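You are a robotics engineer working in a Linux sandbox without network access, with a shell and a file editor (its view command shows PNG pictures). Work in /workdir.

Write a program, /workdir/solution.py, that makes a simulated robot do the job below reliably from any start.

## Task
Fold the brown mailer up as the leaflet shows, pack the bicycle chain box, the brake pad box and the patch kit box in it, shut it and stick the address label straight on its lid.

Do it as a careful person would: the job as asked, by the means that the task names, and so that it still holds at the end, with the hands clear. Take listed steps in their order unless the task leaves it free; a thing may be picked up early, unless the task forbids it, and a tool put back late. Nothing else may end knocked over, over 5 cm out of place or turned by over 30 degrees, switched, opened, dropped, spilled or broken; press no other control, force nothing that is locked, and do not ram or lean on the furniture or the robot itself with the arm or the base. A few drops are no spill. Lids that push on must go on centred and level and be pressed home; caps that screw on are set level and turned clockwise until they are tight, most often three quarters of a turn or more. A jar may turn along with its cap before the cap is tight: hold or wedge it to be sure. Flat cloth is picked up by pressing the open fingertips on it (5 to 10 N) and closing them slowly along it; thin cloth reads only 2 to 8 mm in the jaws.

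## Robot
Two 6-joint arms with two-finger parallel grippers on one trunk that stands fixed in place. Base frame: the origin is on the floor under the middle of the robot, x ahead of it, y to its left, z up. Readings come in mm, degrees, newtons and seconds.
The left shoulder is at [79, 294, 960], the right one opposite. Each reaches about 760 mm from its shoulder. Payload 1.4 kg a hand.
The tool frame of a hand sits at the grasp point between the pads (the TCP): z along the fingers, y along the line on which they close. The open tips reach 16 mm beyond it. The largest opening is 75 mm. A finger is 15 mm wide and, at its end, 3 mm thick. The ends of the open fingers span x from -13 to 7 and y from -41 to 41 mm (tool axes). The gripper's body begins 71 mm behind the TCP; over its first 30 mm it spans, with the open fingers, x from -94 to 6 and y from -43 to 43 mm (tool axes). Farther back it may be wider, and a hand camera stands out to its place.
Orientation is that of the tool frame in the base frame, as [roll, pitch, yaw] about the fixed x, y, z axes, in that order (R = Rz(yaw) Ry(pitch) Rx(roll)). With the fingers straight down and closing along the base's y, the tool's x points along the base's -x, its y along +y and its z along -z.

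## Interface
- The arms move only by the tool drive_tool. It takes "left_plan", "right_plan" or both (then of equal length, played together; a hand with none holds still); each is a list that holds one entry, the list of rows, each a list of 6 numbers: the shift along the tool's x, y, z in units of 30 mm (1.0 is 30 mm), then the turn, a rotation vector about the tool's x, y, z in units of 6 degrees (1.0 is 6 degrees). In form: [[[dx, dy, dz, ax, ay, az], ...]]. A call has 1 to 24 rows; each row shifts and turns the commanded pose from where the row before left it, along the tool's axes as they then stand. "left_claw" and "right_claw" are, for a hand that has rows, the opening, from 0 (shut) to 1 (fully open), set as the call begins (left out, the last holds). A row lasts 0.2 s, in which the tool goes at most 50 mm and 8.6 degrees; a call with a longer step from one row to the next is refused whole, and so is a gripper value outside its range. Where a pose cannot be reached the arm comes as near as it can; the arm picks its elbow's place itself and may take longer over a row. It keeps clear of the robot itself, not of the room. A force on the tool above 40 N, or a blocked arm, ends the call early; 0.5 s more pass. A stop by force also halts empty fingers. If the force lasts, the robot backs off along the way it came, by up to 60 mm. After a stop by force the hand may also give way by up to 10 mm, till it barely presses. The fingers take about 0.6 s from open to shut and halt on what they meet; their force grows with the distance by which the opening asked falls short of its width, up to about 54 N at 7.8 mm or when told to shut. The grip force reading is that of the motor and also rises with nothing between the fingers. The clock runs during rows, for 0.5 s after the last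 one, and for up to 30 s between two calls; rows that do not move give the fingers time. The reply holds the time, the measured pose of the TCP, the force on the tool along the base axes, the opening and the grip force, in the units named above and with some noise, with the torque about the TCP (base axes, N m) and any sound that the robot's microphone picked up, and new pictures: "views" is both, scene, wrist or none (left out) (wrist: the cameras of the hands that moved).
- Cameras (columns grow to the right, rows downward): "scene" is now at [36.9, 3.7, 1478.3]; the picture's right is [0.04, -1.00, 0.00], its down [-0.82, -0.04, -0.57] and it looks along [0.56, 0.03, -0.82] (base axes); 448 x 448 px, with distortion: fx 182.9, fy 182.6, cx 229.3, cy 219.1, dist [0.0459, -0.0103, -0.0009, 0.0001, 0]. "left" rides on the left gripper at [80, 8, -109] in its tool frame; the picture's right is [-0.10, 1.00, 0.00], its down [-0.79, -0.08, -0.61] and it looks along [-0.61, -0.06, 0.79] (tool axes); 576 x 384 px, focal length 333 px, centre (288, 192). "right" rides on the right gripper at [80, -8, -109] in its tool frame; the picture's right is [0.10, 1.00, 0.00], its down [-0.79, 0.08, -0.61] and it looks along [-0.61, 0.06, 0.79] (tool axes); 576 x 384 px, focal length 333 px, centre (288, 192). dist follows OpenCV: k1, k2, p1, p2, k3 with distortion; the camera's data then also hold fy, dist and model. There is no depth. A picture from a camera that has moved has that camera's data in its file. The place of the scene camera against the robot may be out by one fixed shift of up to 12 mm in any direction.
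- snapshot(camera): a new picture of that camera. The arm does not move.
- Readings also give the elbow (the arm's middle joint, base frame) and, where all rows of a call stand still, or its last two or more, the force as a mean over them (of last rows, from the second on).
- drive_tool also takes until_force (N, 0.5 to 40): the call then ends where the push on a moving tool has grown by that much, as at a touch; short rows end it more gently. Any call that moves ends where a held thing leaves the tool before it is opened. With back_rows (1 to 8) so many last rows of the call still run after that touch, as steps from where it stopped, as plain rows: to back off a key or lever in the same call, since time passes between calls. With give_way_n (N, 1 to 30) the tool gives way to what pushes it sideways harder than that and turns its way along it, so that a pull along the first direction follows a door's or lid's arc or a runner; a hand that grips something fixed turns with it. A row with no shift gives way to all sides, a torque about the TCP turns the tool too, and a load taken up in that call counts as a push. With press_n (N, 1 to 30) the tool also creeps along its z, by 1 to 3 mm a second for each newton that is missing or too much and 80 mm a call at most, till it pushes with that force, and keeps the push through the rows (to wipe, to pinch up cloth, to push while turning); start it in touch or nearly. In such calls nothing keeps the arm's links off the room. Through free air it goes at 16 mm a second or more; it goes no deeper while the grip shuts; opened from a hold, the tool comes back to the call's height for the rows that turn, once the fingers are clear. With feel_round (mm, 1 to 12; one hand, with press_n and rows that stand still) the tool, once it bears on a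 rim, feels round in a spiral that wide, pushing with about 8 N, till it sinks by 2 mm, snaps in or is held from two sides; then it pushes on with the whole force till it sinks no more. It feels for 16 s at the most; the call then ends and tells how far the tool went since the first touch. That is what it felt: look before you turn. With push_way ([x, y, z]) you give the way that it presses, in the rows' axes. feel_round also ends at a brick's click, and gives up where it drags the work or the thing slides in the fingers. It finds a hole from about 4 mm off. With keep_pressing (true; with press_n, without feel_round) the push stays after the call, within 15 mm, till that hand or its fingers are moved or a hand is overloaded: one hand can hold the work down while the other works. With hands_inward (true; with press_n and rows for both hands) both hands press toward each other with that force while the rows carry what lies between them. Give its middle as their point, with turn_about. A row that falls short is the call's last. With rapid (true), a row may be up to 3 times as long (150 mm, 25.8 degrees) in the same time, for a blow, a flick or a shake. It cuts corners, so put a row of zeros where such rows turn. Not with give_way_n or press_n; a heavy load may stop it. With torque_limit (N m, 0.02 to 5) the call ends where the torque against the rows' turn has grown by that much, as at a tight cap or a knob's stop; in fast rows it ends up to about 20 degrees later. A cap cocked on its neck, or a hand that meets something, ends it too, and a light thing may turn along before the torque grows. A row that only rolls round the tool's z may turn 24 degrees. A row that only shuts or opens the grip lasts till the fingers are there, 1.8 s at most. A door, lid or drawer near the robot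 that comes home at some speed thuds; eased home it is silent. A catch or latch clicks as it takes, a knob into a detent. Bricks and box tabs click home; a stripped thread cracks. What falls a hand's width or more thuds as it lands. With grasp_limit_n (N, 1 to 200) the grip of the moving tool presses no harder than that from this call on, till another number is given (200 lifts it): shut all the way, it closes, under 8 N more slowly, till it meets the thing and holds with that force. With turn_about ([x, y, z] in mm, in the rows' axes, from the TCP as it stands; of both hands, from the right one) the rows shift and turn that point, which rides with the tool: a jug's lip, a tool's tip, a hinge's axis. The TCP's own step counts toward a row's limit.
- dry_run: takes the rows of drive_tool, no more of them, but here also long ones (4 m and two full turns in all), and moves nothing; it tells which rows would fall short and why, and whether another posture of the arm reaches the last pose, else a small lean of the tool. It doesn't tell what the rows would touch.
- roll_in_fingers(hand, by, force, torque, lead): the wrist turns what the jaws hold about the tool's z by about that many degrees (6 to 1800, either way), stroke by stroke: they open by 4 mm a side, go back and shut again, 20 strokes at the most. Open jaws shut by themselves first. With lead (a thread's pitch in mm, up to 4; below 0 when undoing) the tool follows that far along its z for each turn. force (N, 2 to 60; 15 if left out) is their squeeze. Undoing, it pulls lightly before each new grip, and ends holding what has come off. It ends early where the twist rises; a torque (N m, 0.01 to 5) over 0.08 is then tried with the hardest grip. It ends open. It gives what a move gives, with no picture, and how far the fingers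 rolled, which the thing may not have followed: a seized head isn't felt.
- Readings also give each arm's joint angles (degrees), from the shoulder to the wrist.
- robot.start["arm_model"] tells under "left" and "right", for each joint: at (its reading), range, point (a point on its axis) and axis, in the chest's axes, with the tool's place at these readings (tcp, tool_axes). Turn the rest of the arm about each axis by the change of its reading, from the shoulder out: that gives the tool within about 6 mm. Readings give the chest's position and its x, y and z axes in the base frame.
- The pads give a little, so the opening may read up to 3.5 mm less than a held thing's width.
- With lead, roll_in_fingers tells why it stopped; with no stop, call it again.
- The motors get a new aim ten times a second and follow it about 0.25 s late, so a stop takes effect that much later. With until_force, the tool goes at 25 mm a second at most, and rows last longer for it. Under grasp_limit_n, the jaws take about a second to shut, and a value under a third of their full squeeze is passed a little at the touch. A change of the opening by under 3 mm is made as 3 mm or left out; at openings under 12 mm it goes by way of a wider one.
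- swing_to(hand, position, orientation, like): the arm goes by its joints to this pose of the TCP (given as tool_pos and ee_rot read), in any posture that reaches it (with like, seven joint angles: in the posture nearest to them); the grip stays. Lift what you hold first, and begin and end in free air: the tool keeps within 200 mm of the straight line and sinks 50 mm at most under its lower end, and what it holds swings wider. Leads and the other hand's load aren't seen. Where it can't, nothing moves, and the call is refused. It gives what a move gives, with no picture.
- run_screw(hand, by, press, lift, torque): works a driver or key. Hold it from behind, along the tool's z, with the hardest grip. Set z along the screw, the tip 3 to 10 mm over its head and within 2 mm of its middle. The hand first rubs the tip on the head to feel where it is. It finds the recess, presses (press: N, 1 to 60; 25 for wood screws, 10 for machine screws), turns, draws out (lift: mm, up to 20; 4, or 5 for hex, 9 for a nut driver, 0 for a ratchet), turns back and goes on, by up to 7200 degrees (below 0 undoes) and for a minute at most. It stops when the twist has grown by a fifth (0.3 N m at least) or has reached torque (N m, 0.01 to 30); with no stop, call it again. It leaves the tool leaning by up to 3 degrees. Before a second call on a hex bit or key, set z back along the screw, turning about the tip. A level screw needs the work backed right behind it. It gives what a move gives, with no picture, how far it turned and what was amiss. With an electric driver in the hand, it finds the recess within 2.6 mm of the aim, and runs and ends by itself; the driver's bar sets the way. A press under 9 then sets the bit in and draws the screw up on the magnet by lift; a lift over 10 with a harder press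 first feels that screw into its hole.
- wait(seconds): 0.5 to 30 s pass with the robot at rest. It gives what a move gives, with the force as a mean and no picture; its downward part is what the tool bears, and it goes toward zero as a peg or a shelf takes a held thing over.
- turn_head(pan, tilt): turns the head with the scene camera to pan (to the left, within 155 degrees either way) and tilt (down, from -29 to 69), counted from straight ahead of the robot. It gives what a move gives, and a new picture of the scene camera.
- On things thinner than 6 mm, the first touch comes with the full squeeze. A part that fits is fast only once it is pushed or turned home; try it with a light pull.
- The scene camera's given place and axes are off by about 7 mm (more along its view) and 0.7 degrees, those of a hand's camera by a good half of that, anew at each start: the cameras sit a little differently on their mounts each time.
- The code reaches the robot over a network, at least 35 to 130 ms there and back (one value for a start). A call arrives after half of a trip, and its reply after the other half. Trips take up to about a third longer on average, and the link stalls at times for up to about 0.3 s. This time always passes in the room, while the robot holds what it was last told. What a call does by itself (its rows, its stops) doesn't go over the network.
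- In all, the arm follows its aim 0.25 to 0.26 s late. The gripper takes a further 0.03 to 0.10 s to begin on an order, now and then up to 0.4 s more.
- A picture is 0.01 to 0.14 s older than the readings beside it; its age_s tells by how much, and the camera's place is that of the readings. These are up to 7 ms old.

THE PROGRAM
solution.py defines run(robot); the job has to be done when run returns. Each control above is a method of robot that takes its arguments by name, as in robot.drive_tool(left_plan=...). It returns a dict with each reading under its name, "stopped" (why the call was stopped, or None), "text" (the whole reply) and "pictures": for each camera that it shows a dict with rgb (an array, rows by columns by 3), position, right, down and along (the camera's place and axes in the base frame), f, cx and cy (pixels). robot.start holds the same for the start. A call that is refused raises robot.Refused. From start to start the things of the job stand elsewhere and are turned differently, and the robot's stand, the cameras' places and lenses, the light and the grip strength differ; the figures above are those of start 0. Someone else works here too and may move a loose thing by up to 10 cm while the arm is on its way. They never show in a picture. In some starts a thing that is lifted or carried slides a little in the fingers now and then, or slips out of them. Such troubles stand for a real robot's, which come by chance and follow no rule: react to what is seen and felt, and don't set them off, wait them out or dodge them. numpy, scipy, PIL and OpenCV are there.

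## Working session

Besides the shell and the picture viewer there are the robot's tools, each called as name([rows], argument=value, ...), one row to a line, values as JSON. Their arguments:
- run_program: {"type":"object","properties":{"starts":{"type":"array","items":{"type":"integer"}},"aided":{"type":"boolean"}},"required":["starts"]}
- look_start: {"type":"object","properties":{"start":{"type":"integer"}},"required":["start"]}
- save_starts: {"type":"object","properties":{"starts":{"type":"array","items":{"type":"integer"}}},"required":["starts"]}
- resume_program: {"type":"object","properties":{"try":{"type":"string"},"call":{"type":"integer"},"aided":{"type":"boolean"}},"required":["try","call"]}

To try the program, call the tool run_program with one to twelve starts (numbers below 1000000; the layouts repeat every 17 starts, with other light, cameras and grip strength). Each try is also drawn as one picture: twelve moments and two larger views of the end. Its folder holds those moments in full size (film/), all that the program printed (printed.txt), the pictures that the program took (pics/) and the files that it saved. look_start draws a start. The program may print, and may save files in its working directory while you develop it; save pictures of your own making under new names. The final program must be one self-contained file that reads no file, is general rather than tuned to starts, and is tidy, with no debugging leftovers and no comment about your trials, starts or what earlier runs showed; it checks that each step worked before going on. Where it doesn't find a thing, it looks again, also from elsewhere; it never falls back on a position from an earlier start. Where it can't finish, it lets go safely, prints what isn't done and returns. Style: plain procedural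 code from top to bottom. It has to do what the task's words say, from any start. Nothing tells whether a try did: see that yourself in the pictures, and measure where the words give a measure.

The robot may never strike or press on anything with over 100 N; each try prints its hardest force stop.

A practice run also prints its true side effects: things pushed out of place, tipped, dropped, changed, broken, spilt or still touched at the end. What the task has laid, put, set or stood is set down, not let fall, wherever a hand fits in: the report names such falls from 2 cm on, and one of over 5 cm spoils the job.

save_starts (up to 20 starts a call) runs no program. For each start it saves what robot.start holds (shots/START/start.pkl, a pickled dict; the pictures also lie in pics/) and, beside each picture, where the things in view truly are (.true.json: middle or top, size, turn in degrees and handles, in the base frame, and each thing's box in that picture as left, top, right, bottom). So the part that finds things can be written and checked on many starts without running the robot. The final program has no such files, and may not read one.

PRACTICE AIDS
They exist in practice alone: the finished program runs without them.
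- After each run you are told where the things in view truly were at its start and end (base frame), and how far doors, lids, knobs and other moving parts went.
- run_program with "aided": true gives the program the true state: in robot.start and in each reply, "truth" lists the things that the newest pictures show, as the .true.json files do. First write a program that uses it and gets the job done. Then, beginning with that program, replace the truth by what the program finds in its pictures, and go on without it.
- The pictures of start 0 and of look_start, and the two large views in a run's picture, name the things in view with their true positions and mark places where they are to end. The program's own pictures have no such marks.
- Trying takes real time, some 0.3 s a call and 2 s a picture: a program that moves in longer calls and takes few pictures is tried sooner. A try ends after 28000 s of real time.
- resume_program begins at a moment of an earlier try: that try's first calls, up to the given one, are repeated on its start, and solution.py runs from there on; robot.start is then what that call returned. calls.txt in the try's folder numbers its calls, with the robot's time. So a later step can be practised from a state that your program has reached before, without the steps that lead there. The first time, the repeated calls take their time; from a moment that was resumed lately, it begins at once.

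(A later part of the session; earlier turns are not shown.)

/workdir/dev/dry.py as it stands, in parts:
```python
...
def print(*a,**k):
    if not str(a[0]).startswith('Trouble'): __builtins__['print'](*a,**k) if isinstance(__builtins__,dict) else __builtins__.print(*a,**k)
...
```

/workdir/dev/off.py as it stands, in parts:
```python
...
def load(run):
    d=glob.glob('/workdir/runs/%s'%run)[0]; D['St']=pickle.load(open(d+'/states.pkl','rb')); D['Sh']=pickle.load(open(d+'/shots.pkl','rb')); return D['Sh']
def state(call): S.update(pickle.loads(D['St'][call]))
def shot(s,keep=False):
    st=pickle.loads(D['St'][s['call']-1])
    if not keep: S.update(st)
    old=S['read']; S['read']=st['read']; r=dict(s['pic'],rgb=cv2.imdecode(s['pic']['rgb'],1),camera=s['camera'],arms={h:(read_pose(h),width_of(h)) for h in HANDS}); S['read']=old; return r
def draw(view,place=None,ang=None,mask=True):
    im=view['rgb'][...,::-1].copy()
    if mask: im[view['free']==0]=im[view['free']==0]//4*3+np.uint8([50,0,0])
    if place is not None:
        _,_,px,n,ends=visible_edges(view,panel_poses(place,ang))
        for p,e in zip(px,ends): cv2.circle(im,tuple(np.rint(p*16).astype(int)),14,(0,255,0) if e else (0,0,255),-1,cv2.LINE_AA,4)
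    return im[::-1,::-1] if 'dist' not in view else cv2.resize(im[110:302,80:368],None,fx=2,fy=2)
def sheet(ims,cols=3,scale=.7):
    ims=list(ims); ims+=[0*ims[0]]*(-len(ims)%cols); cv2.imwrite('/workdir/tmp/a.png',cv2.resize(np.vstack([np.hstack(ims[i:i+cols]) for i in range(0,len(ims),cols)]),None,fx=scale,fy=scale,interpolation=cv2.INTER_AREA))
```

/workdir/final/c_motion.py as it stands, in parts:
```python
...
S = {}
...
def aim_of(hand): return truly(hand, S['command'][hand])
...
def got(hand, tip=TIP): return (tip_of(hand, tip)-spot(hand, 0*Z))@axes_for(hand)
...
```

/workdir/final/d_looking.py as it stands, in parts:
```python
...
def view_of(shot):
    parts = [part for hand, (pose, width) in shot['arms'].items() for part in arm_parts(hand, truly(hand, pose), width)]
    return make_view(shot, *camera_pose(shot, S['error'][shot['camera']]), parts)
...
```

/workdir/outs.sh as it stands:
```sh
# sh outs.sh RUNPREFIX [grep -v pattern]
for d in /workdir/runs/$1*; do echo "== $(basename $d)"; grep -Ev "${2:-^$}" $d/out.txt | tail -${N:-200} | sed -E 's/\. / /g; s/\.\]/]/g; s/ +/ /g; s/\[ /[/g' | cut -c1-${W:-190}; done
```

```bash
cd /workdir; W=170 sh outs.sh 083_start1 'found|errors' | head -150
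```

```text
== 083_start1
54 look at label [411.9 -375 88.8] 0.93 err [-7.1 -8 -0.2]
55 STEP moving the bicycle chain box aside 
57 look at bicycle chain box [361.3 284 37.9] 0.67 err [-5.7 3 -1.1]
57 shift bicycle chain box [361.3 284 -142.1] 0 [540 320 -30] 
62 picked bicycle chain box 44.4 [-1.1 -0.1 -1.5] 
73 STEP moving the brake pad box aside 
75 look at brake pad box [505.1 240.9 13.1] 0.90 err [-6.9 -0.1 -0.9]
75 shift brake pad box [505.1 240.9 -166.9] 20 [580 220 -30] 
82 picked brake pad box 40.9 [2.2 -0.3 2.9] 
93 STEP raising the front and back walls 
96 sight left 0.90 100 at [364 -13 -98] err [-5.6 -3.5 -0.5] 
106 look 0.95 at [375 45 -93] err [-4.4 -2.4 -0.2] | 
108 sight left 0.91 90 at [373 44 -93] err [-5.5 -2.8 -0.3] 
111 sight right 0.81 31 at [373 45 -93] err [-6.2 -2.1 0.1] 
121 @tipped r [67 -56 104] [-3 8 -3] w50 fw=7 bw=40 B[16 -3 2] t40
129 look 0.75 at [377 41 -91] err [-6.1 -3 -0.5] fw-20 bw-14 llw-12 lwt+7 rfe-4 | fw=7 bw=15 tilt 14
131 sight right 0.56 52 at [377 41 -91] err [-6.1 -3 -0.5] fw-15 bw-14 llw-12 lwt+7 rfe-4 tilt 14
145 @stood r [55 83 124] [-2 6 -1] w2 bw=101 l=4 B[59 -1 0] t105
155 @bent r [54 -46 28] [-0 1 -2] w2 85.3 fw=84 bw=49 l=0 B[6 4 0] t0
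167 look 0.83 at [390 52 -68] err [-3.7 -2.8 -0.5] lwt+8 liw-6 | fw=47 bw=49
167 STEP folding the back wall 
169 sight left 0.78 179 at [390 52 -68] err [-3.8 -2.6 -0.7] lwt+8 liw-6 rwt-5
176 @bent l [88 5 31] [0 1 -10] w3 151.1 bw=140 lbe=-17 llw=-6 l=7 B[-7 -13 -6] t0
188 look 0.94 at [415 76 -93] err [-1.8 -3.2 0 ] lwt+10 | fw=46 bw=80 lbe=-3
188 STEP folding the front wall 
190 sight left 0.71 37 at [413 77 -93] err [-4.1 -1.7 0 ] lwt+9 liw-7
193 sight right 0.51 52 at [413 77 -93] err [-4.1 -1.7 0 ] lwt+9 liw-7
208 @front r [-47 -8 29] [-7 11 -12] w0 rfe=-26 lfe=-26 fw=148 B[6 -1 2] t0
220 look 0.96 at [420 76 -92] err [-1.2 -2.7 -0.6] lbe+4 lwt+9 | fw=88 bw=80 lfe=-12 lbe=-3 rfe=-12
220 STEP folding the right ears 
222 sight left 0.68 35 at [417 78 -92] err [-3.8 -1.4 -0.5] lbe+4 lwt+9 liw-7
225 sight right 0.50 100 at [417 78 -92] err [-3.8 -1.4 -0.5] lbe+4 lwt+9 liw-7
230 @ear r [54 28 29] [-0 0 -1] w0 rbe=146 bw=69 B[3 -1 0] t0
235 sight right 0.71 84 at [417 78 -92] err [-3.6 -0.9 -0.9] bw+5 lbe+4 lwt+9 liw-7 rbe-63
241 @ear r [59 -22 18] [-0 -1 -0] w0 rfe=139 rbe=83 fw=83 B[2 -2 0] t0
253 look 0.90 at [418 77 -92] err [-2.6 -2 -0.8] l-8 tf+12 llw+8 lwt+10 liw-6 rlw+4 | fw=83 bw=69 lfe=-12 lbe=-3 rfe=79 rbe=83
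253 STEP folding the left ears 
255 sight right 0.80 50 at [416 77 -92] err [-4.9 -2.2 -0.6] bw+4 l-7 tf+12 llw+8 lwt+10 liw-6 rlw+4
257 !! he arm was blocked (hand on something outside); the commanded pose is now the measured one
257 TROUBLE the arm was stopped: stopped in row 3 (right hand): the arm was blocked (hand on something outside); the commanded pose is now the measured one 
261 resync right [4 -4.4 -3.6] 
268 look 0.95 at [415 71 -93] err [-2.1 -2.4 0 ] lwt+10 liw-6 | fw=83 bw=69 lfe=-12 lbe=-3 rfe=79 rbe=82
268 STEP folding the left ears 
270 sight right 0.83 49 at [413 71 -93] err [-4.2 -2.3 0.2] lwt+10 liw-6
274 sight left 0.83 85 at [413 70 -93] err [-2.3 -0.9 0.5] lwt+9 liw-7
284 @ear l [70 43 30] [-18 -3 -4] w0 bw=93 lbe=33 B[-7 -7 3] t0
289 sight left 0.21 80 at [413 70 -93] err [14.7 8.1 -7.5] bw-22 lbe+48 lwt+9 liw-7
294 @ear l [59 -24 20] [-2 -2 2] w0 lbe=15 B[-17 -10 8] t0
306 look 0.92 at [396 63 -85] err [-3.2 -2.6 0.2] l+5 lbe+4 lwt+10 liw-6 | fw=83 bw=75 lfe=-12 lbe=15 rfe=79 rbe=82
306 STEP folding the left ears 
CRASH [('run', 1149), ('main', 1093), ('work', 1086), ('require', 304)] RuntimeError('folding the left ears did not succeed')
END calls 306 sim 551.1 real 976 cpu 46
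== 083_start15
54 look at label [594 -299.1 112.7] 0.97 err [4 -0.1 0.7]
55 STEP moving the bicycle chain box aside 
57 look at bicycle chain box [394.7 289.2 45.5] 0.72 err [-0.3 7.2 0.5]
57 shift bicycle chain box [394.7 289.2 -134.5] 0 [566 340 -60] 
64 picked bicycle chain box 44.5 [1.7 1.2 -0.3] 
75 STEP raising the front and back walls 
78 sight left 0.87 82 at [427 17 -75] err [2.9 3 0.6] 
89 look 0.94 at [371 41 -88] err [2.3 2.9 0.3] lfe+4 rfe+4 | 
92 sight left 0.90 86 at [371 41 -88] err [1.7 2.7 -0.1] rfe+4
102 look 0.95 at [374 41 -91] err [1.7 2.4 0.6] | 
104 sight left 0.86 90 at [373 41 -91] err [1.2 2.2 0.5] 
107 sight right 0.85 35 at [373 42 -91] err [0.8 2.6 0.8] 
117 @tipped r [62 -56 101] [-3 7 -4] w50 fw=6 bw=40 B[16 -3 2] t41
125 look 0.92 at [377 38 -90] err [0.5 2.3 0.5] fw-5 bw-17 | fw=6 bw=17 tilt 18
127 sight right 0.86 65 at [377 39 -90] err [0.2 2.5 -0.1] bw-17 tilt 18
141 @stood r [55 84 123] [-0 4 -1] w2 bw=102 l=2 B[58 -1 1] t105
151 @bent r [52 -44 28] [-0 1 -3] w2 85.0 fw=84 bw=51 l=1 B[8 3 -1] t0
163 look 0.90 at [391 49 -67] err [2.8 1.5 0.9] rlw-4 | fw=47 bw=51
163 STEP folding the back wall 
165 sight left 0.86 184 at [391 48 -67] err [2.6 1.4 0.7] 
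175 @bent l [91 4 30] [-4 1 -12] w3 152.6 lbe=-17 bw=142 llw=-4 l=2 B[-14 -11 -3] t3
187 look 0.94 at [417 77 -91] err [5.4 2.4 0.5] lbe+4 rbe+4 | fw=46 bw=82 lbe=-4 rbe=-6
187 STEP folding the front wall 
189 sight left 0.69 34 at [416 79 -92] err [3.7 3.7 0.4] lbe+4 rbe+4
192 sight right 0.63 66 at [416 79 -92] err [3.7 3.7 0.4] lbe+4 rbe+4
207 @front r [-47 -9 31] [-4 10 -8] w0 lfe=-27 rfe=-27 fw=148 B[3 -1 0] t0
219 look 0.95 at [419 77 -91] err [5.5 2.4 0.8] lbe+4 | fw=88 bw=82 lfe=-13 lbe=-4 rfe=-13 rbe=-6
219 STEP folding the right ears 
221 sight left 0.69 34 at [417 79 -91] err [3.9 3.6 0.9] lbe+4
224 sight right 0.70 107 at [416 80 -91] err [3.2 4.5 0.7] 
229 @ear r [55 26 29] [-1 -1 -2] w0 bw=71 rbe=143 B[2 -2 0] t0
234 sight right 0.82 80 at [416 79 -92] err [2.9 4.3 0.4] bw+4 rbe-62
239 @ear r [58 -23 17] [-0 -1 1] w0 rfe=143 fw=83 rbe=80 B[3 -2 0] t0
251 look 0.94 at [418 78 -91] err [5.4 2.9 0.7] tf-4 rlw-5 | fw=83 bw=71 lfe=-13 lbe=-4 rfe=80 rbe=80
251 STEP folding the left ears 
253 sight right 0.76 58 at [416 78 -91] err [3.4 3.3 0.8] tf-4 rlw-5
257 sight left 0.86 85 at [416 77 -91] err [6.1 5.2 1.1] 
263 @ear l [54 32 30] [-0 1 -0] w0 lbe=147 bw=69 B[-1 -2 0] t0
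268 sight left 0.80 82 at [416 77 -91] err [6 5.1 0.9] lbe-65
273 @ear l [59 -23 20] [-1 -1 -0] w0 lfe=140 lbe=83 B[-1 -2 0] t0
285 look 0.95 at [416 76 -91] err [4.9 2.9 0.6] lwt+6 rlw-4 | fw=82 bw=69 lfe=79 lbe=83 rfe=80 rbe=80
285 STEP folding the right side wall 
287 sight left 0.82 46 at [415 76 -91] err [3.8 2.8 0.7] lwt+6
290 sight right 0.83 55 at [414 76 -91] err [3.4 2.7 0.8] lwt+6
302 @caught r [195 -25 28] [-6 0 -3] w50 riw=14 rwt=14 B[2 0 0] t0
309 look 0.94 at [415 76 -91] err [4.3 1.7 0.6] lwt+4 rwt-10 riw-14 | fw=82 bw=69 lfe=79 lbe=83 rfe=80 rbe=80 rwt=14 riw=14
311 sight right 0.86 59 at [415 76 -91] err [3.7 3 0.8] lwt+4
320 @caught r [192 -22 29] [-8 1 -1] w50 riw=17 rwt=17 B[1 0 0] t0
327 look 0.94 at [415 76 -91] err [3.9 1.7 0.5] rwt-8 riw-15 | fw=82 bw=69 lfe=79 lbe=83 rfe=80 rbe=80 rwt=17 riw=17
329 sight right 0.67 81 at [414 75 -91] err [3.1 1.3 0.5] 
333 @raised r [100 -3 73] [-1 1 2] w0 rfe=87 riw=7 rwt=10 row=80 rbe=85 B[1 0 0] t0
344 @swept r [69 -2 56] [-4 -0 -3] w36 rfe=151 riw=12 rwt=40 row=110 fw=62 bw=60 rbe=147 B[1 0 0] t0
346 !! w 5 (right hand): the held thing left the tool; the commanded pose is now the measured one
350 look 0.46 at [414 75 -91] err [3.1 3.3 0.5] fw+11 bw+6 rfe-10 rbe-5 row-55 rwt-8 | fw=71 bw=63 lfe=79 lbe=83 rfe=88 rbe=85 row=55 rwt=18
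355 look 0.50 at [414 75 -91] err [3.1 3.3 0.5] fw+11 bw+6 rfe-10 rbe-5 row-55 rwt-8 | fw=71 bw=63 lfe=79 lbe=83 rfe=88 rbe=85 row=55 rwt=18
360 look 0.50 at [414 75 -91] err [3.1 3.3 0.5] fw+11 bw+6 rfe-10 rbe-5 row-55 rwt-8 | fw=71 bw=63 lfe=79 lbe=83 rfe=88 rbe=85 row=55 rwt=18
360 TROUBLE the mailer could not be measured 
364 resync left [-20.8 -2.2 13.8] 
371 look 0.86 at [416 75 -91] err [4.6 3.1 0.7] bw+4 l-7 tf+7 row-7 riw+14 | fw=71 bw=63 lfe=79 lbe=83 rfe=88 rbe=85 row=55 rwt=18
371 STEP folding the back wall 
372 route right [0 5 2 1] 1.7 
374 sight left 0.16 70 at [416 75 -91] err [-1.4 -51.9 0.7] l-7 tf+7 riw+13
378 route right [0 1] -1.1 
385 look 0.91 at [354 159 -70] err [3.7 3 -0.1] l-4 tf+13 llw+9 rwt-12 riw+12 | fw=71 bw=68 lfe=78 lbe=83 rfe=88 rbe=85 row=46 rwt=17 riw=3
391 look 0.93 at [353 158 -70] err [3.2 2.2 0.3] tf+9 rlw+6 rwt-11 riw+12 | fw=71 bw=68 lfe=78 lbe=83 rfe=88 rbe=85 row=46 rwt=17 riw=3
392 route right [0 3 1] -1.5 
394 sight left 0.84 56 at [353 159 -70] err [2.7 3 0.2] tf+9 rlw+6 row+5 rwt-10 riw+12
398 route right [0 2 1] -0.30 
405 look 0.93 at [381 61 -68] err [4.3 1.7 0.7] rwt-7 riw+8 | fw=72 bw=70 lfe=69 lbe=83 rfe=88 rbe=85 row=14 rwt=7
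407 sight left 0.85 125 at [381 62 -68] err [3.8 3.4 0.6] rwt-7 riw+8
415 @bent l [91 26 47] [-1 1 -9] w1 152.9 bw=92 llw=-5 l=58 B[-24 -19 -1] t0
427 look 0.87 at [397 82 -94] err [5.3 3.1 0.2] bw+5 l-7 rwt-6 riw+9 | fw=72 bw=74 l=26 lfe=69 lbe=83 rfe=88 rbe=85 row=15 rwt=7
427 STEP folding the right side wall 
429 sight left 0.77 42 at [397 82 -94] err [4.8 3 -0.1] l-8 rwt-6 riw+9
432 sight right 0.46 82 at [397 82 -94] err [4.8 4 0.9] bw+25 l-38 rwt-6 riw+9
437 @raised r [100 -3 72] [-1 1 1] w0 riw=4 rwt=14 row=82 B[1 -1 -1] t0
448 @swept r [73 -2 56] [-4 3 -5] w36 rfe=149 riw=10 rwt=45 row=108 fw=65 rbe=125 B[1 -1 -1] t0
454 look 0.67 at [399 115 -95] err [6.3 37.5 0.3] bw+11 l-16 lfe+13 lwt-21 rfe-84 rbe-122 row-94 riw+19 | fw=71 bw=52 l=56 lfe=69 lbe=83 rfe=88 rbe=125 row=108 rwt=45 riw
455 !! an: row 16 (row 16: the arm would meet the robot's body; short by 30.0 mm and 0.0 degrees)
456 sight right 0.29 73 at [399 115 -95] err [6.3 37.5 0.3] bw+11 l-16 lfe+13 lwt-21 rfe-84 rbe-122 row-94 rwt+21 riw+19
458 @low r [157 -10 54] [0 -0 -0] w75 row=55 rbe=85 B[0 0 0] t0
472 @up r [78 -2 82] [-11 1 -1] w62 rfe=160 riw=0 rwt=9 row=120 fw=51 B[0 0 0] t0
476 @rolled r [69 0 60] [-8 4 -6] w40 rfe=151 riw=12 rwt=28 row=125 fw=39 bw=38 rbe=150 B[0 1 0] t0
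486 @drawn l [91 -42 16] [-1 -0 -1] w46 lfe=71 B[0 2 0] t0
491 @rolled r [68 6 51] [1 4 -10] w25 lfe=76 riw=6 rwt=44 row=129 fw=36 B[4 5 1] t0
493 @squeezed r [86 9 55] [2 -1 -3] w0 lfe=78 rfe=147 riw=4 rwt=28 row=127 rbe=146 B[7 2 2] t0
499 @locked r [109 -1 68] [-0 -1 1] w22 lfe=97 rfe=108 rwt=21 row=101 rbe=107 B[1 16 0] t0
501 resync right [8.3 18.2 -19.3] 
510 look 0.74 at [399 93 -94] err [5.9 2.6 1 ] tf-8 lfe-31 llw-6 liw+8 rbe+7 row-61 rwt+47 riw+5 | fw=58 bw=38 l=28 lfe=79 lbe=83 rfe=94 rbe=92 row=75 rwt=20 riw=3
510 STEP folding the back wall 
CRASH [('run', 1149), ('main', 1093), ('work', 1086), ('require', 304)] RuntimeError('folding the back wall did not succeed')
END calls 510 sim 979.6 real 1876 cpu 95
```

```bash
cd /workdir; for s in 6 9; do W=150 sh outs.sh 083_start$s 'found|errors|sight|route' | awk '/right ears/{p=1} p||/TROUBLE|!!/' | head -$([ $s = 6 ] && echo 24 || echo 34); done
```

```text
280 STEP folding the right ears 
290 @ear r [54 26 29] [-1 3 -2] w0 rbe=142 bw=70 B[1 -1 0] t0
302 @ear r [59 -24 18] [0 -0 0] w0 rbe=80 rfe=142 fw=82 B[2 -1 0] t0
314 look 0.90 at [419 76 -91] err [-1.3 0 0.3] bw+4 l-7 tf+7 rwt-10 riw+13 | fw=82 bw=70 lfe=-13 lbe=-4 rfe=82 rbe=80
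314 STEP folding the left ears 
330 @ear l [70 46 31] [-18 -4 -4] w0 bw=93 lbe=35 B[-4 -7 2] t1
340 @ear l [59 -24 19] [-1 -1 2] w0 bw=76 lbe=14 B[-17 -10 7] t0
352 look 0.86 at [399 67 -83] err [-3.5 0.5 0.3] l+4 tf-5 rwt-6 | fw=82 bw=75 lfe=-13 lbe=14 rfe=82 rbe=80
352 STEP folding the left ears 
365 look 0.91 at [412 77 -90] err [-1.4 -0.3 0.6] rwt-5 | fw=82 bw=75 lfe=-13 lbe=14 rfe=82 rbe=80
376 @ear l [55 30 30] [-1 1 -1] w0 bw=69 lbe=144 B[0 -2 0] t0
386 @ear l [60 -24 19] [-1 -3 2] w0 lfe=139 lbe=81 B[0 -2 0] t0
398 look 0.90 at [410 74 -91] err [-1.2 -0.1 0.3] lwt+5 rwt-4 riw+15 | fw=82 bw=69 lfe=78 lbe=81 rfe=82 rbe=80
398 STEP folding the right side wall 
414 @caught r [195 -27 30] [-7 1 -1] w50 riw=14 rwt=14 row=2 B[2 1 0] t0
421 look 0.93 at [408 73 -91] err [-2.8 -0.6 0.1] llw+123 rwt-20 | fw=82 bw=69 lfe=78 lbe=81 rfe=82 rbe=80 rwt=14 riw=14
430 @caught r [195 -24 28] [-9 3 -1] w50 riw=12 rwt=13 row=3 B[0 0 0] t0
437 look 0.91 at [409 74 -91] err [-2.4 -0.5 0.1] llw+124 lwt+4 rwt-18 | fw=82 bw=69 lfe=78 lbe=81 rfe=82 rbe=80 rwt=13 riw=12
448 @caught r [194 -26 28] [-7 0 -1] w50 riw=14 rwt=14 row=2 B[0 0 0] t0
455 look 0.88 at [409 74 -91] err [-2.5 -0.4 0.2] llw+124 rwt-19 riw-5 | fw=82 bw=69 lfe=78 lbe=81 rfe=82 rbe=80 rwt=14 riw=14
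455 TROUBLE the side flap did not stay up 
465 look 0.92 at [408 75 -91] err [-1.2 0.7 0.5] lwt+4 riw+7 | fw=82 bw=69 lfe=78 lbe=81 rfe=82 rbe=80
465 STEP folding the right side wall 
478 @caught r [194 -24 28] [-7 0 0] w50 riw=14 rwt=14 row=2 B[2 1 0] t0
236 STEP folding the right ears 
247 @ear r [55 27 30] [-1 1 -1] w0 bw=71 rbe=143 B[1 -1 0] t0
258 @ear r [58 -22 18] [-1 -1 -0] w0 fw=81 rfe=142 rbe=81 B[1 -1 1] t0
270 look 0.92 at [419 76 -92] err [6.6 -0.5 -0.2] lbe+6 liw+4 rlw-5 rwt+7 riw-8 | fw=81 bw=71 lfe=-11 rfe=81 rbe=81
270 STEP folding the left ears 
285 @ear l [72 44 30] [-18 -3 -3] w0 bw=93 lbe=34 B[-7 -7 3] t0
296 @ear l [59 -25 19] [-0 -1 3] w0 lbe=15 B[-16 -9 7] t0
308 look 0.90 at [400 66 -86] err [5.2 -0.5 -0.6] bw-4 l+6 row-8 rwt+105 | fw=82 bw=79 lfe=-12 lbe=15 rfe=81 rbe=81
308 STEP folding the left ears 
321 look 0.91 at [412 77 -91] err [6.8 -1.1 -0.7] lbe+4 | fw=82 bw=78 lfe=-12 lbe=15 rfe=81 rbe=81
332 @ear l [54 29 30] [-2 1 -1] w0 bw=70 lbe=143 B[1 0 0] t0
342 @ear l [60 -24 19] [-2 -2 -0] w0 lfe=141 lbe=81 B[0 0 0] t0
354 look 0.92 at [412 76 -91] err [7 -1.8 -0.6] rwt+4 | fw=81 bw=70 lfe=79 lbe=81 rfe=81 rbe=81
354 STEP folding the right side wall 
367 @caught r [194 -22 30] [-7 1 0] w51 rwt=14 riw=14 B[1 0 0] t0
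374 look 0.94 at [412 76 -91] err [6.7 -2 -0.6] llw+124 rwt-9 riw-16 | fw=81 bw=70 lfe=79 lbe=81 rfe=81 rbe=81 rwt=14 riw=14
384 @caught r [194 -21 29] [-7 1 -0] w50 rwt=15 riw=15 B[0 0 0] t0
391 look 0.94 at [412 76 -91] err [7.2 -1.9 -0.6] llw+124 rwt-7 riw-18 | fw=81 bw=70 lfe=79 lbe=81 rfe=81 rbe=81 rwt=15 riw=15
401 @caught r [193 -21 31] [-9 3 -2] w51 row=2 rwt=15 riw=14 B[0 0 0] t0
408 look 0.94 at [412 76 -91] err [7 -1.9 -0.5] llw+123 rwt-9 riw-14 | fw=81 bw=70 lfe=79 lbe=81 rfe=81 rbe=81 rwt=15 riw=14
408 TROUBLE the side flap did not stay up 
418 look 0.92 at [410 77 -91] err [6.2 -1.3 -0.5] rwt+5 | fw=81 bw=70 lfe=79 lbe=81 rfe=81 rbe=81 rwt=4
418 STEP folding the right side wall 
431 @caught r [193 -21 27] [-4 -4 -1] w50 rwt=17 riw=15 B[1 0 0] t0
438 look 0.94 at [411 76 -91] err [6.6 -1.6 -0.5] rwt-9 riw-15 | fw=81 bw=70 lfe=79 lbe=81 rfe=81 rbe=81 rwt=17 riw=15
448 @caught r [192 -21 27] [-6 -0 -1] w51 rwt=19 riw=14 B[0 0 0] t0
455 look 0.93 at [411 77 -91] err [6.7 -1.4 -0.6] llw+126 rwt-10 riw-14 | fw=81 bw=70 lfe=79 lbe=81 rfe=81 rbe=81 rwt=19 riw=14
463 @raised r [99 -2 72] [-1 -1 0] w0 rfe=87 row=80 rwt=12 rbe=85 B[1 1 0] t0
474 @swept r [73 -2 55] [-5 0 -3] w35 fw=64 rfe=151 row=109 rwt=45 riw=7 bw=62 rbe=147 B[1 1 0] t0
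480 look 0.60 at [412 133 -90] err [7.9 55.5 -0.2] bw-29 lfe-4 low+17 rfe-91 rbe-88 row-109 rwt+12 | fw=70 bw=62 lfe=79 lbe=81 rfe=88 rbe=85 row=109 r
484 @low r [132 6 44] [-1 -1 -0] w75 rfe=116 row=98 rwt=51 riw=10 rbe=107 B[0 0 0] t0
497 !! w 2 (right hand): the held thing left the tool; the commanded pose is now the measured one
499 @up r [100 -1 40] [-8 -1 6] w61 rfe=96 low=3 row=90 rwt=72 riw=37 rbe=93 B[1 24 -5] t3
500 !! w 3 (right hand): the held thing left the tool; the commanded pose is now the measured one
```

```bash
cd /workdir; ls runs | grep -E '^0(5[5-9]|6[0-2])'; grep -n "^def " dev/skills.py dev/steps.py | cut -c1-90; W=170 N=400 sh outs.sh 060 | head -60
```

```text
055_start12
056_start12
057_start12
058_start12
059_start12
060_start12
061_start12
062_start12
dev/skills.py:2:def st(h, n, t=TIP(), pic=True):
dev/skills.py:5:def press(h, pt, R, f, tip=TIP(), up=45):
dev/skills.py:9:def lift(h, up=50):
dev/skills.py:11:def drag(h, goal, f=8.):
dev/skills.py:21:def wall_hand(h, d, lam): return hand(h, -(C(lam)*d+Sn(lam)*U_), C(lam)*U
dev/skills.py:22:def front_dir(a): return np.array([0, -C(a), Sn(a)])
dev/skills.py:23:def back_dir(a): return np.array([0, C(a), Sn(a)])
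dev/skills.py:25:def catch(h, at, out, pivot, length, top, back, n=8., side=0., R=None):
dev/skills.py:44:def wall_angle(h, key):
dev/skills.py:46:def on_wall(h, key, u, r, lam, a):
dev/skills.py:49:def turn_wall(h, key, u, r, lam, a0, a1, goal=None, f=4., then=None):
dev/steps.py:2:def park(h): swing(h, *PARK[h])
dev/steps.py:3:def look(h): retruth(h)
dev/steps.py:4:def shove(h, poses, tip=TIP(), tol=1.2, tries=5, goal=None, **kw):
dev/steps.py:12:def ease(h, poses, **kw):
dev/steps.py:15:def upright(h, p):
dev/steps.py:18:def slide(goal, pts, f=8., lean=None):
dev/steps.py:29:def tip_up():
dev/steps.py:33:def stand(b):
dev/steps.py:46:def back_wall(b):
dev/steps.py:51:def hold_flap(h, f=22):
dev/steps.py:53:def leave_flap(h):
dev/steps.py:55:def front_wall(b, top=151):
dev/steps.py:65:def nose(R, d):
dev/steps.py:68:def ear_lean(key, th): T = np.array(EAR_HAND[key]); return [np.interp(th, 
dev/steps.py:69:def ear_pose(h, key, a, th, s=35, r=15):
dev/steps.py:72:def ear(h, key, a, top=146):
dev/steps.py:77:def back_over(a, top=152):
dev/steps.py:79:def side_hand(h, out, near=37): return hand(h, (-Sn(out)*C(near), Sn(near)
dev/steps.py:80:def side_catch(h, n=6., y=-18):
dev/steps.py:95:def ray(a): return np.array([C(a), 0, Sn(a)])
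dev/steps.py:96:def wedge(t1, psi, s, r=38.):
dev/steps.py:100:def roll_pose(h, t1, psi, s):
dev/steps.py:104:def hold_floor(h, f=22):
dev/steps.py:106:def sweep(h):
dev/steps.py:113:def under(h, r, a, out, w): R = side_hand(h, out); return put(h, np.array
dev/steps.py:114:def side_up(h):
dev/steps.py:122:def roll(h, stages):
dev/steps.py:128:def lock(h):
dev/steps.py:136:def sound(r):
dev/steps.py:140:def square_up(goal=WORK):
dev/steps.py:144:def hold_ears(h, th, f=18.):
dev/steps.py:150:def seat(hs, f=20.):
dev/steps.py:158:def item(name):
dev/steps.py:160:def travel(h, *poses, **kw):
dev/steps.py:166:def over(h, b, leans, z=9):
dev/steps.py:172:def reach(h, p, R):
dev/steps.py:174:def pick(h, p, R):
dev/steps.py:177:def set_down(h, p, R, w):
dev/steps.py:180:def pull(h, b, H):
dev/steps.py:185:def fetch(name, leans, spot):
dev/steps.py:193:def stow(name, pt, R, back):
dev/steps.py:198:def pack():
dev/steps.py:203:def wing_pose(h, th, s=36):
dev/steps.py:206:def hold_wall(h, f=14):
dev/steps.py:210:def leave_wall(h):
dev/steps.py:212:def wing(h, top=160):
dev/steps.py:220:def tuck_pose(h, u, lid, th, t=9, out=45):
dev/steps.py:224:def tuck_bend(h, top=86):
dev/steps.py:229:def hold_top(h, f=22):
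dev/steps.py:236:def ridge(h, lid, th, s, t, near=None, w=None, u=12, out=38):
dev/steps.py:243:def mould(h, a, b, tol=2.5, **kw):
dev/steps.py:248:def shut(h):
dev/steps.py:257:def label_pose(b, z, beta, ahead=0., x=0.):
dev/steps.py:261:def tl(name='', cam='scene'):
dev/steps.py:263:def take_label(b, beta=30):
dev/steps.py:268:def tip_at(h): p, R = pose(h); return p+R@TIP()
dev/steps.py:269:def peel():
dev/steps.py:277:def lay_pose(a, beta, L=46., back=0.):
dev/steps.py:279:def lay():
== 060_start12
low [160.3 -1.9 5.7] [-0.7 -0.8 -0.6] bw=88 fw=88 lbe=69 lfe=69 liw=4 lwt=48 row=90 rwt=80 B[410 86 751] -91 t0
under [140 1.3 4.9] [-2.6 0.2 0.5] bw=88 fw=88 lbe=69 lfe=69 liw=4 low=10 lwt=48 row=90 rwt=80 B[410 85 751] -91 t0
raise [138.5 1.4 10 ] [-2.9 -1.3 5.3] bw=88 fw=88 lbe=70 lfe=69 liw=4 low=16 lwt=48 row=90 rwt=80 B[410 85 751] -91 t0
raise [135.2 0.2 20 ] [-2.3 -2 4.6] bw=84 fw=84 lbe=71 lfe=71 liw=4 low=26 lwt=48 row=90 rwt=80 B[410 85 751] -91 t0
raise [119.1 -1.6 38.2] [-1.1 -0.9 3.5] bw=88 fw=88 lbe=85 lfe=85 liw=4 low=56 lwt=48 row=90 rwt=81 B[410 85 751] -91 t0
raise [109.7 -2.4 43.4] [-2.9 -2.3 1.6] bw=88 fw=88 lbe=87 lfe=87 liw=4 low=69 lwt=48 row=90 rwt=81 B[410 85 751] -91 t0
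raised [93.6 0.5 49.7] [-1.2 0 0.6] bw=88 fw=88 lbe=90 lfe=90 liw=4 low=90 lwt=48 row=90 rwt=81 B[410 85 751] -91 t0
over [93.2 2.2 45.9] [-2.9 -0.3 1.2] bw=88 fw=88 lbe=90 lfe=90 liw=4 low=90 lwt=48 row=90 rwt=81 B[410 85 751] -91 t0
MARK sideup 408
roll 78 [92.5 5 42.1] [-2 0.4 1.5] bw=88 fw=88 lbe=90 lfe=90 liw=6 low=90 lwt=64 row=90 rwt=81 B[410 85 751] -91 t0
roll 95 [92 5.1 41.2] [-1.4 0.2 -0.9] bw=88 fw=88 lbe=90 lfe=90 liw=9 low=90 lwt=79 row=90 rwt=81 B[410 85 751] -91 t0
roll 112 [90.8 4.5 41.2] [-0.6 -0.1 -0.2] bw=88 fw=88 lbe=90 lfe=90 liw=11 low=90 lwt=95 row=90 rwt=81 B[410 85 751] -91 t0
roll 126 [90.2 3.7 43.3] [-1.1 0.8 -2.8] bw=88 fw=88 lbe=90 lfe=90 liw=18 low=90 lwt=99 row=90 rwt=81 B[410 85 751] -91 t0
roll 138 [90 5.2 36.2] [-1.2 1.5 -3.8] bw=88 fw=88 lbe=90 lfe=90 liw=34 low=90 lwt=99 row=90 rwt=81 B[410 85 751] -91 t0
roll 149 [90.7 4.4 24.3] [0.1 -0.3 -3.7] bw=88 fw=88 lbe=90 lfe=90 liw=52 low=90 lwt=99 row=90 rwt=81 B[410 85 751] -91 t0
roll 158 [91.6 4.9 23.7] [-0.1 2.1 -8.2] bw=88 fw=88 lbe=90 lfe=90 liw=59 low=90 lwt=99 row=90 rwt=81 B[410 85 751] -91 t0
MARK rolled 422
squeeze 8.4 [85.3 5.6 24.2] [0.1 3.1 -6.4] bw=88 fw=88 lbe=90 lfe=90 liw=111 low=90 lwt=70 row=90 rwt=81 B[410 85 751] -91 t0
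MARK squeezed 424
open [85.7 6 24.3] [0.4 0.7 0.2] bw=88 fw=88 lbe=89 lfe=90 liw=109 low=90 lwt=70 row=90 rwt=81 B[410 85 751] -91 t0
free [84.6 -31.4 70.1] [-0.1 -1.1 2.4] bw=88 fw=88 lbe=89 lfe=89 liw=109 low=90 lwt=70 row=90 rwt=81 B[410 85 751] -91 t0
MARK locked 429
FULL locked bw=88 fw=88 lbe=89 lfe=89 liw=109 low=90 lwt=70 riw=98 row=90 rwt=81 B[410 85 751] -91 t0
box [417.8 82.6 -91.2] bw=88 fw=88 lfe=89 liw=109 low=90 lwt=70 rwt=81 B[410 85 751] -91 t0
MARK parked 436
seat [84.6 -3.4 59.8] [-0.5 1.1 -21.4] bw=88 fw=88 liw=107 low=90 lwt=71 riw=98 row=90 rwt=81 B[410 85 751] -91 t0
seat [82.8 -4.4 53.1] [-1.4 1.1 -19.7] bw=88 fw=88 liw=107 low=90 lwt=70 rfe=89 row=90 rwt=90 B[410 85 752] -91 t0
FULL end bw=88 fw=88 liw=107 low=90 lwt=70 rfe=89 rwt=90 B[410 85 751] -91 t0
MARK end 455
```

```bash
cd /workdir; sed -n 79,112p dev/steps.py | cut -c1-260; for r in 059 058 057; do echo == $r; W=150 sh outs.sh $r | grep -Ei "catch|caught|sweep|swept|lift|raise|push|bend|pre|MARK" | head -22; done
```

```text
def side_hand(h, out, near=37): return hand(h, (-Sn(out)*C(near), Sn(near), -C(out)*C(near)), (-Sn(out)*Sn(near), -C(near), -C(out)*Sn(near)))
def side_catch(h, n=6., y=-18):
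    R = side_hand(h, 6.5, 32); t = finger(h, R, 50, U_)+[5, 0, 0]; pivot = np.array([147, y, 0.]); way = lambda a: U_*C(a)+Z_*Sn(a)
    arc = lambda a, r: put(h, pivot+way(a)*r, R, t)
    push = lambda a, r, F: pushing(h, arc(a, r), vec(h, F), t)
    def polar(): g = got(h, t)-pivot; return math.degrees(math.atan2(g[2], g[0])), np.hypot(g[0], g[2])
    swing(h, *put(h, pivot+U_*67+Z_*45, R, t)); grip({h: 50})
    go({h: [put(h, pivot+U_*67+Z_*6, R, t), push(0, 67, -2*Z_)]}, step=8, rest=1)
    go({h: [push(0, 59, -U_-2*Z_), push(0, 59, -.6*n*U_-2*Z_)]}, step=6, rest=1)
    go({h: [push(0, polar()[1], -n*U_-2*Z_)]}, step=6, rest=1)
    for _ in range(10):
        a, r = polar(); P('   %.0f %.0f' % (a, r), force(h))
        if a > 30: break
        go({h: [push(max(a, 0)+(9 if a < 5 else 13 if a < 20 else 10), r, -n*way(a+3)+(.7+a/22)*way(a+90))]}, step=5)
    st(h, 'top', t); S['robot'].wait(seconds=1.5)
    go({h: [push(a-8, r, -.7*n*way(a-8)), push(a-16, r, -.4*n*way(a-16)), arc(a-22, r), arc(a-26, r+20), put(h, (235, y, 60), R, t)]}, step=7); st(h, 'out', t)
def ray(a): return np.array([C(a), 0, Sn(a)])
def wedge(t1, psi, s, r=38.):
    """where the outer and the inner fingertip touch the double wall"""
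    A = np.array([88.4, 0, 1.5])
    return A+r*ray(t1)+3.2*ray(t1-90), A+55.2*ray(t1)+6.7*ray(t1+psi/2)+s*ray(t1+psi)+3.2*ray(t1+psi-90)
def roll_pose(h, t1, psi, s):
    O, I = wedge(t1, psi, s); O[2] = min(O[2], I[2]); d = I-O
    out = math.degrees(math.atan2(d[2], -d[0])); w = np.linalg.norm(d)-3.4; R = side_hand(h, out, 40)
    return put(h, O+3*Y_, R, finger(h, R, w, U_)), w
def hold_floor(h, f=22):
    R = leaning(h, 90, 35, 7); swing(h, *put(h, (70, -10, 105), R)); grip({h: 0}); press(h, (21, -3, 3), R, f)
def sweep(h):
    def at_(u, z, out, w=0): R = side_hand(h, out, 30); return put(h, (u, -3, z), R, finger(h, R, w, -U_))
    arc = lambda r, a, out: at_(88.4+r*C(a), 1.5+r*Sn(a), out); tip = lambda: finger(h, pose(h)[1], S['read'][h+'_width'], -U_)
    go({h: [at_(225, 45, 50)]}, claw={h: 0}); go({h: [at_(216, 8, 50), at_(197, 8, 50)]}, step=10, rest=1)
    go({h: [arc(*x) for x in ((104, 14, 50), (98, 28, 50), (86, 44, 46), (76, 60, 38), (72, 76, 28))]}, step=7, rest=1); settle({h: arc(72, 82, 25)}); st(h, 'raised', tip())
    for u, z, w in ((86, 72, 0), (78, 70, 0), (71, 68, 14), (64, 66, 28), (56, 63, 36)):
        track(h, [at_(u, z, 25, w)]*2, claw={h: w}, limit=11); st(h, 'push %d %d' % (u, z), tip())
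== 059
MARK caught 361
raised [96.9 -1.4 74.7] [-0.3 -0.2 -1 ] bw=88 fw=88 lbe=69 lfe=69 liw=4 lwt=48 row=90 rwt=80 B[410 85 751] -91 t0
push 86 72 [86.9 -3.8 71.6] [0.2 -0.1 1.2] bw=88 fw=88 lbe=69 lfe=69 liw=4 riw=99 row=90 rwt=80 B[410 85 751] -91 t0
push 78 70 [77.5 -1.4 69.4] [0 0.4 0.6] bw=88 fw=88 lbe=69 lfe=69 liw=4 riw=99 row=90 rwt=80 B[410 85 751] -91 t0
push 71 68 [71.5 -2.8 67 ] [-0.6 0.8 -0.7] bw=88 fw=88 lbe=69 lfe=69 liw=4 riw=99 row=90 rwt=80 B[410 85 751] -91 t0
push 64 66 [64.3 -3.4 66.1] [-0.4 -0.5 -0.5] bw=88 fw=88 lbe=69 lfe=69 lwt=48 riw=99 row=90 rwt=80 B[410 85 751] -91 t0
push 56 63 [55.8 -3.8 61.4] [-0.9 -1.2 0.5] bw=88 fw=88 lbe=69 lfe=69 lwt=48 riw=99 row=90 rwt=80 B[410 86 751] -91 t0
MARK sideup 383
MARK rolled 395
== 058
MARK held 392
raise [88.2 1.5 78.3] [-2.6 -1.2 2.2] bw=88 fw=88 lbe=87 lfe=87 liw=46 low=70 lwt=22 row=90 rwt=81 B[407 86 751] -89 t0
raised [72.8 0.1 84.1] [-0.3 -0.2 -0.3] bw=88 fw=88 lbe=90 lfe=90 liw=46 low=90 lwt=22 row=90 rwt=81 B[407 86 751] -89 t0
MARK sideup 403
MARK rolled 407
MARK pegged 423
MARK squeezed 425
MARK locked 430
== 057
MARK caught 362
MARK bent 370
MARK hem 383
```

```bash
cd /workdir
cat > tmp/t1.py <<'E'
exec(open('/workdir/dev/off.py').read())
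ims=[]
for run,lo,hi in (('083_start6',318,337),('083_start1',254,258)):
    for s in load(run):
        if lo<=s['call']<=hi:
            sh=shot(s); v=view_of(sh); print(run,s['call'],s['camera'],s['by'][-3:]); ims.append(draw(v,S['place'],S['angles'],False))
sheet(ims,2,.9)
state(257); print(got('right'),S['read']['right_wrist_force'],aim_of('right')[0],S['place'],S['read']['right_joint angles'])
E
python3 tmp/t1.py; sed -n 255,259p runs/083_start1/calls.txt | cut -c1-200; cat dev/scan.py | cut -c1-220
```

```text
083_start6 320 left ['fold_ear', 'sight', 'shoot']
083_start6 330 left ['fold_ears', 'fold_ear', 'LOG']
083_start6 335 left ['fold_ear', 'sight', 'shoot']
083_start1 255 right ['press', 'sight', 'shoot']
[113.    9.1   6.4] [0.1, -0.2, 2.0] [416.9 -44.9 768.9] [416.1  76.8 -91.6] [23.5, 38.0, 0.0, 120.2, -13.7, 67.6, 61.1]
255 450.0 s snapshot
256 455.6 s drive_tool
257 457.2 s drive_tool
258 458.2 s drive_tool
259 459.5 s drive_tool
"""margins of one step as a function of the mailer's place (travel is teleport)"""
src=open('/workdir/dev/dry.py').read().replace("__name__=='__main__'","False"); exec(src)
M={}
class Quick(Fake):
    def check(s,h):
        q=inverse(h,s.p[h]); m=np.minimum(q-JOINT_LOW,JOINT_HIGH-q); low('reach',min(m.min(),(q[2]-14)/2),h[0]+('j%d'%(m.argmin()+1) if m.min()<(q[2]-14)/2 else 'far'))
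        B={k:beads(k,s.p[k],s.w[k]) for k in HANDS}; low('gap',gap_between(B['left'],B['right']),''); pts,rad=B[h]; nf=2*len(FINGER); n=len(pts)-len(S['load'][h])
        low('table',(pts[nf:n,2]-rad[nf:n]).min()-TABLE,h[0]); low('trunk',distance_to(fixed_blocks()[3:4],pts,rad),h[0]); k=pts[:,2]-rad<TABLE+100; M['pts'].append(np.c_[pts,rad,np.full(len(rad),SIDE[h])][k])
        if S['place'] is not None and h==s.last: 
            key=(tuple(S['place']),tuple(S['angles'].values()))
            if key!=M.get('key'): M['key']=key; c=carried(panel_poses(S['place'],S['angles']),EDGE_PANEL,EDGE_POINT)[::2]; M['card'].append(c)
def low(k,v,t):
    if v<M.get(k,(1e9,))[0]: M[k]=(v,t,[f.name for f in traceback.extract_stack() if f.name in STEPS][-1:])
STEPS='press tip_up bend_pinched raise_walls fold_back fold_front fold_ear catch_side sweep_side raise_side roll_side draw_walls lock_side seat_side stow hold_wall fold_wing bend_tuck hold_top shut_lid stick_label take_l
def travel(hand,goal,claw=None):
    F=S['robot']; S['command'][hand]=goal; F.p[hand]=goal; F.last=hand
    if claw is not None: F.w[hand]=claw
    S['read']=F.reply()
    if norm(goal[0]-PARK[hand][0])>1: F.check(hand)
def look(expected=None,hands=HANDS): expect(expected or {}); park(*hands)
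def bring_to(*a): pass
def pushing(hand,pose,force,tip=TIP):
    c=real_pushing(hand,pose,force,tip); low('push',reach(hand,c),hand[0]); return pose
ST=pickle.load(open('/workdir/shots/12/start.pkl','rb'))
def trial(fn,place,angles={},stages={}):
    M.clear(); M.update(pts=[],card=[]); F=Quick(ST); begin(F); S['place']=np.array(place,float); expect(angles); S['table']=np.array([250.,-450,500]); keep_thing('label',(600,-300,-90)); choose_stages(); S['stages'].upd
    try: fn()
    except RuntimeError as e: M['reach']=(-99,'',[f.name for f in traceback.extract_tb(e.__traceback__) if f.name in STEPS][-1:])
    return dict(M)
def brief(m): return ' '.join('%s %d%s'%(k,m[k][0],'(%s %s)'%(m[k][1],''.join(m[k][2])) if m[k][0]<lim else '') for k,lim in (('reach',4),('push',2),('gap',8),('table',4),('trunk',10)) if k in m and m[k][0]<lim+20)
def cell(m):
    bad=[('%s%d'%(m[k][1] if k=='reach' else k[0].upper(),m[k][0]) if m[k][0]>-99 else 'X'+''.join(m[k][2])[:6]) for k,lim in (('reach',2),('push',0),('gap',8),('table',3),('trunk',5)) if k in m and m[k][0]<lim]
    return bad[0] if bad else 'ok%d'%m['reach'][0]
def table(fn,xs,ys,yaws,angles={},stages=lambda p:{}):
    for yaw in yaws:
        for y in ys: print('yaw %d y %4d '%(yaw,y),' '.join('%-9s'%cell(trial(fn,(x,y,yaw),angles,stages((x,y,yaw)))) for x in xs),flush=True)
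def poly_dist(P,poly):
    a=poly[:,:2]; b=np.roll(a,-1,0); e=b-a; d=P[:,None,:2]-a
    t=np.clip((d*e).sum(2)/((e*e).sum(1)+1e-9),0,1); dist=np.linalg.norm(d-t[...,None]*e,axis=2).min(1)
    ins=((((a[:,1]>P[:,None,1])!=(b[:,1]>P[:,None,1]))&(P[:,None,0]<a[:,0]+e[:,0]*d[...,1]/(e[:,1]+1e-12))).sum(1)%2)==1
    return np.hypot(np.where(ins,0,dist),P[:,2])
def _fine():
    out=[]
    for z in np.r_[np.arange(16,-42,-4.),-42,-52,-62]:
        x0=np.interp(-z,[-16,0,20,33,42],[-6,-19,-47,-70,-95]); t=np.interp(-z,[-16,42,62],[3,22,25])
        for x in np.linspace(x0,7,max(3,int((7-x0)/7))): out+=[(x,0,z),(x,t,z)]
        for y in np.linspace(0,t,4)[1:-1]: out+=[(x0,y,z),(7,y,z)]
    return np.array(out)
FINE=_fine(); BODY=np.array([(x,y,z) for x in np.linspace(-95,8,11) for y in np.linspace(-43,43,9) for z in (-62,-76,-90) if z==-62 or abs(y)==43 or x in(-95,8)])
def clear(hand,pose,w,angles=None,trim=12,skip=()):
    parts=arm_parts(hand,pose,w); F=FINE[FINE[:,2]<=16-trim]; loc=np.vstack([F*[1,s,1]+[0,s*w/2,0] for s in(-1,1)]+[BODY])
    pts=np.vstack([pose[0]+loc@pose[1].T]+[p for p,r in parts[3:]]); rad=np.r_[np.zeros(len(loc)),np.concatenate([[r]*len(p) for p,r in parts[3:]])]
    out=[((pts[:,2]-rad).min()-TABLE,'table')]
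    for n,R,t,o in zip(NAMES,*panel_poses(S['place'],{**S['angles'],**(angles or {})}),OUTLINES):
        if n not in skip: out.append(((poly_dist((pts-t)@R,o)-1.5-rad).min(),n))
    return sorted(out)
FEED={s:truths(s)['address label'] for s in range(17)}
FB=[b for s in FEED for b in (block(FEED[s],(124,122,77),offset=53),block(FEED[s],(85,60,4),LABEL_HEIGHT-2))]
def feeders(hand,pose,w): return distance_to(FB,*beads(hand,pose,w))
```

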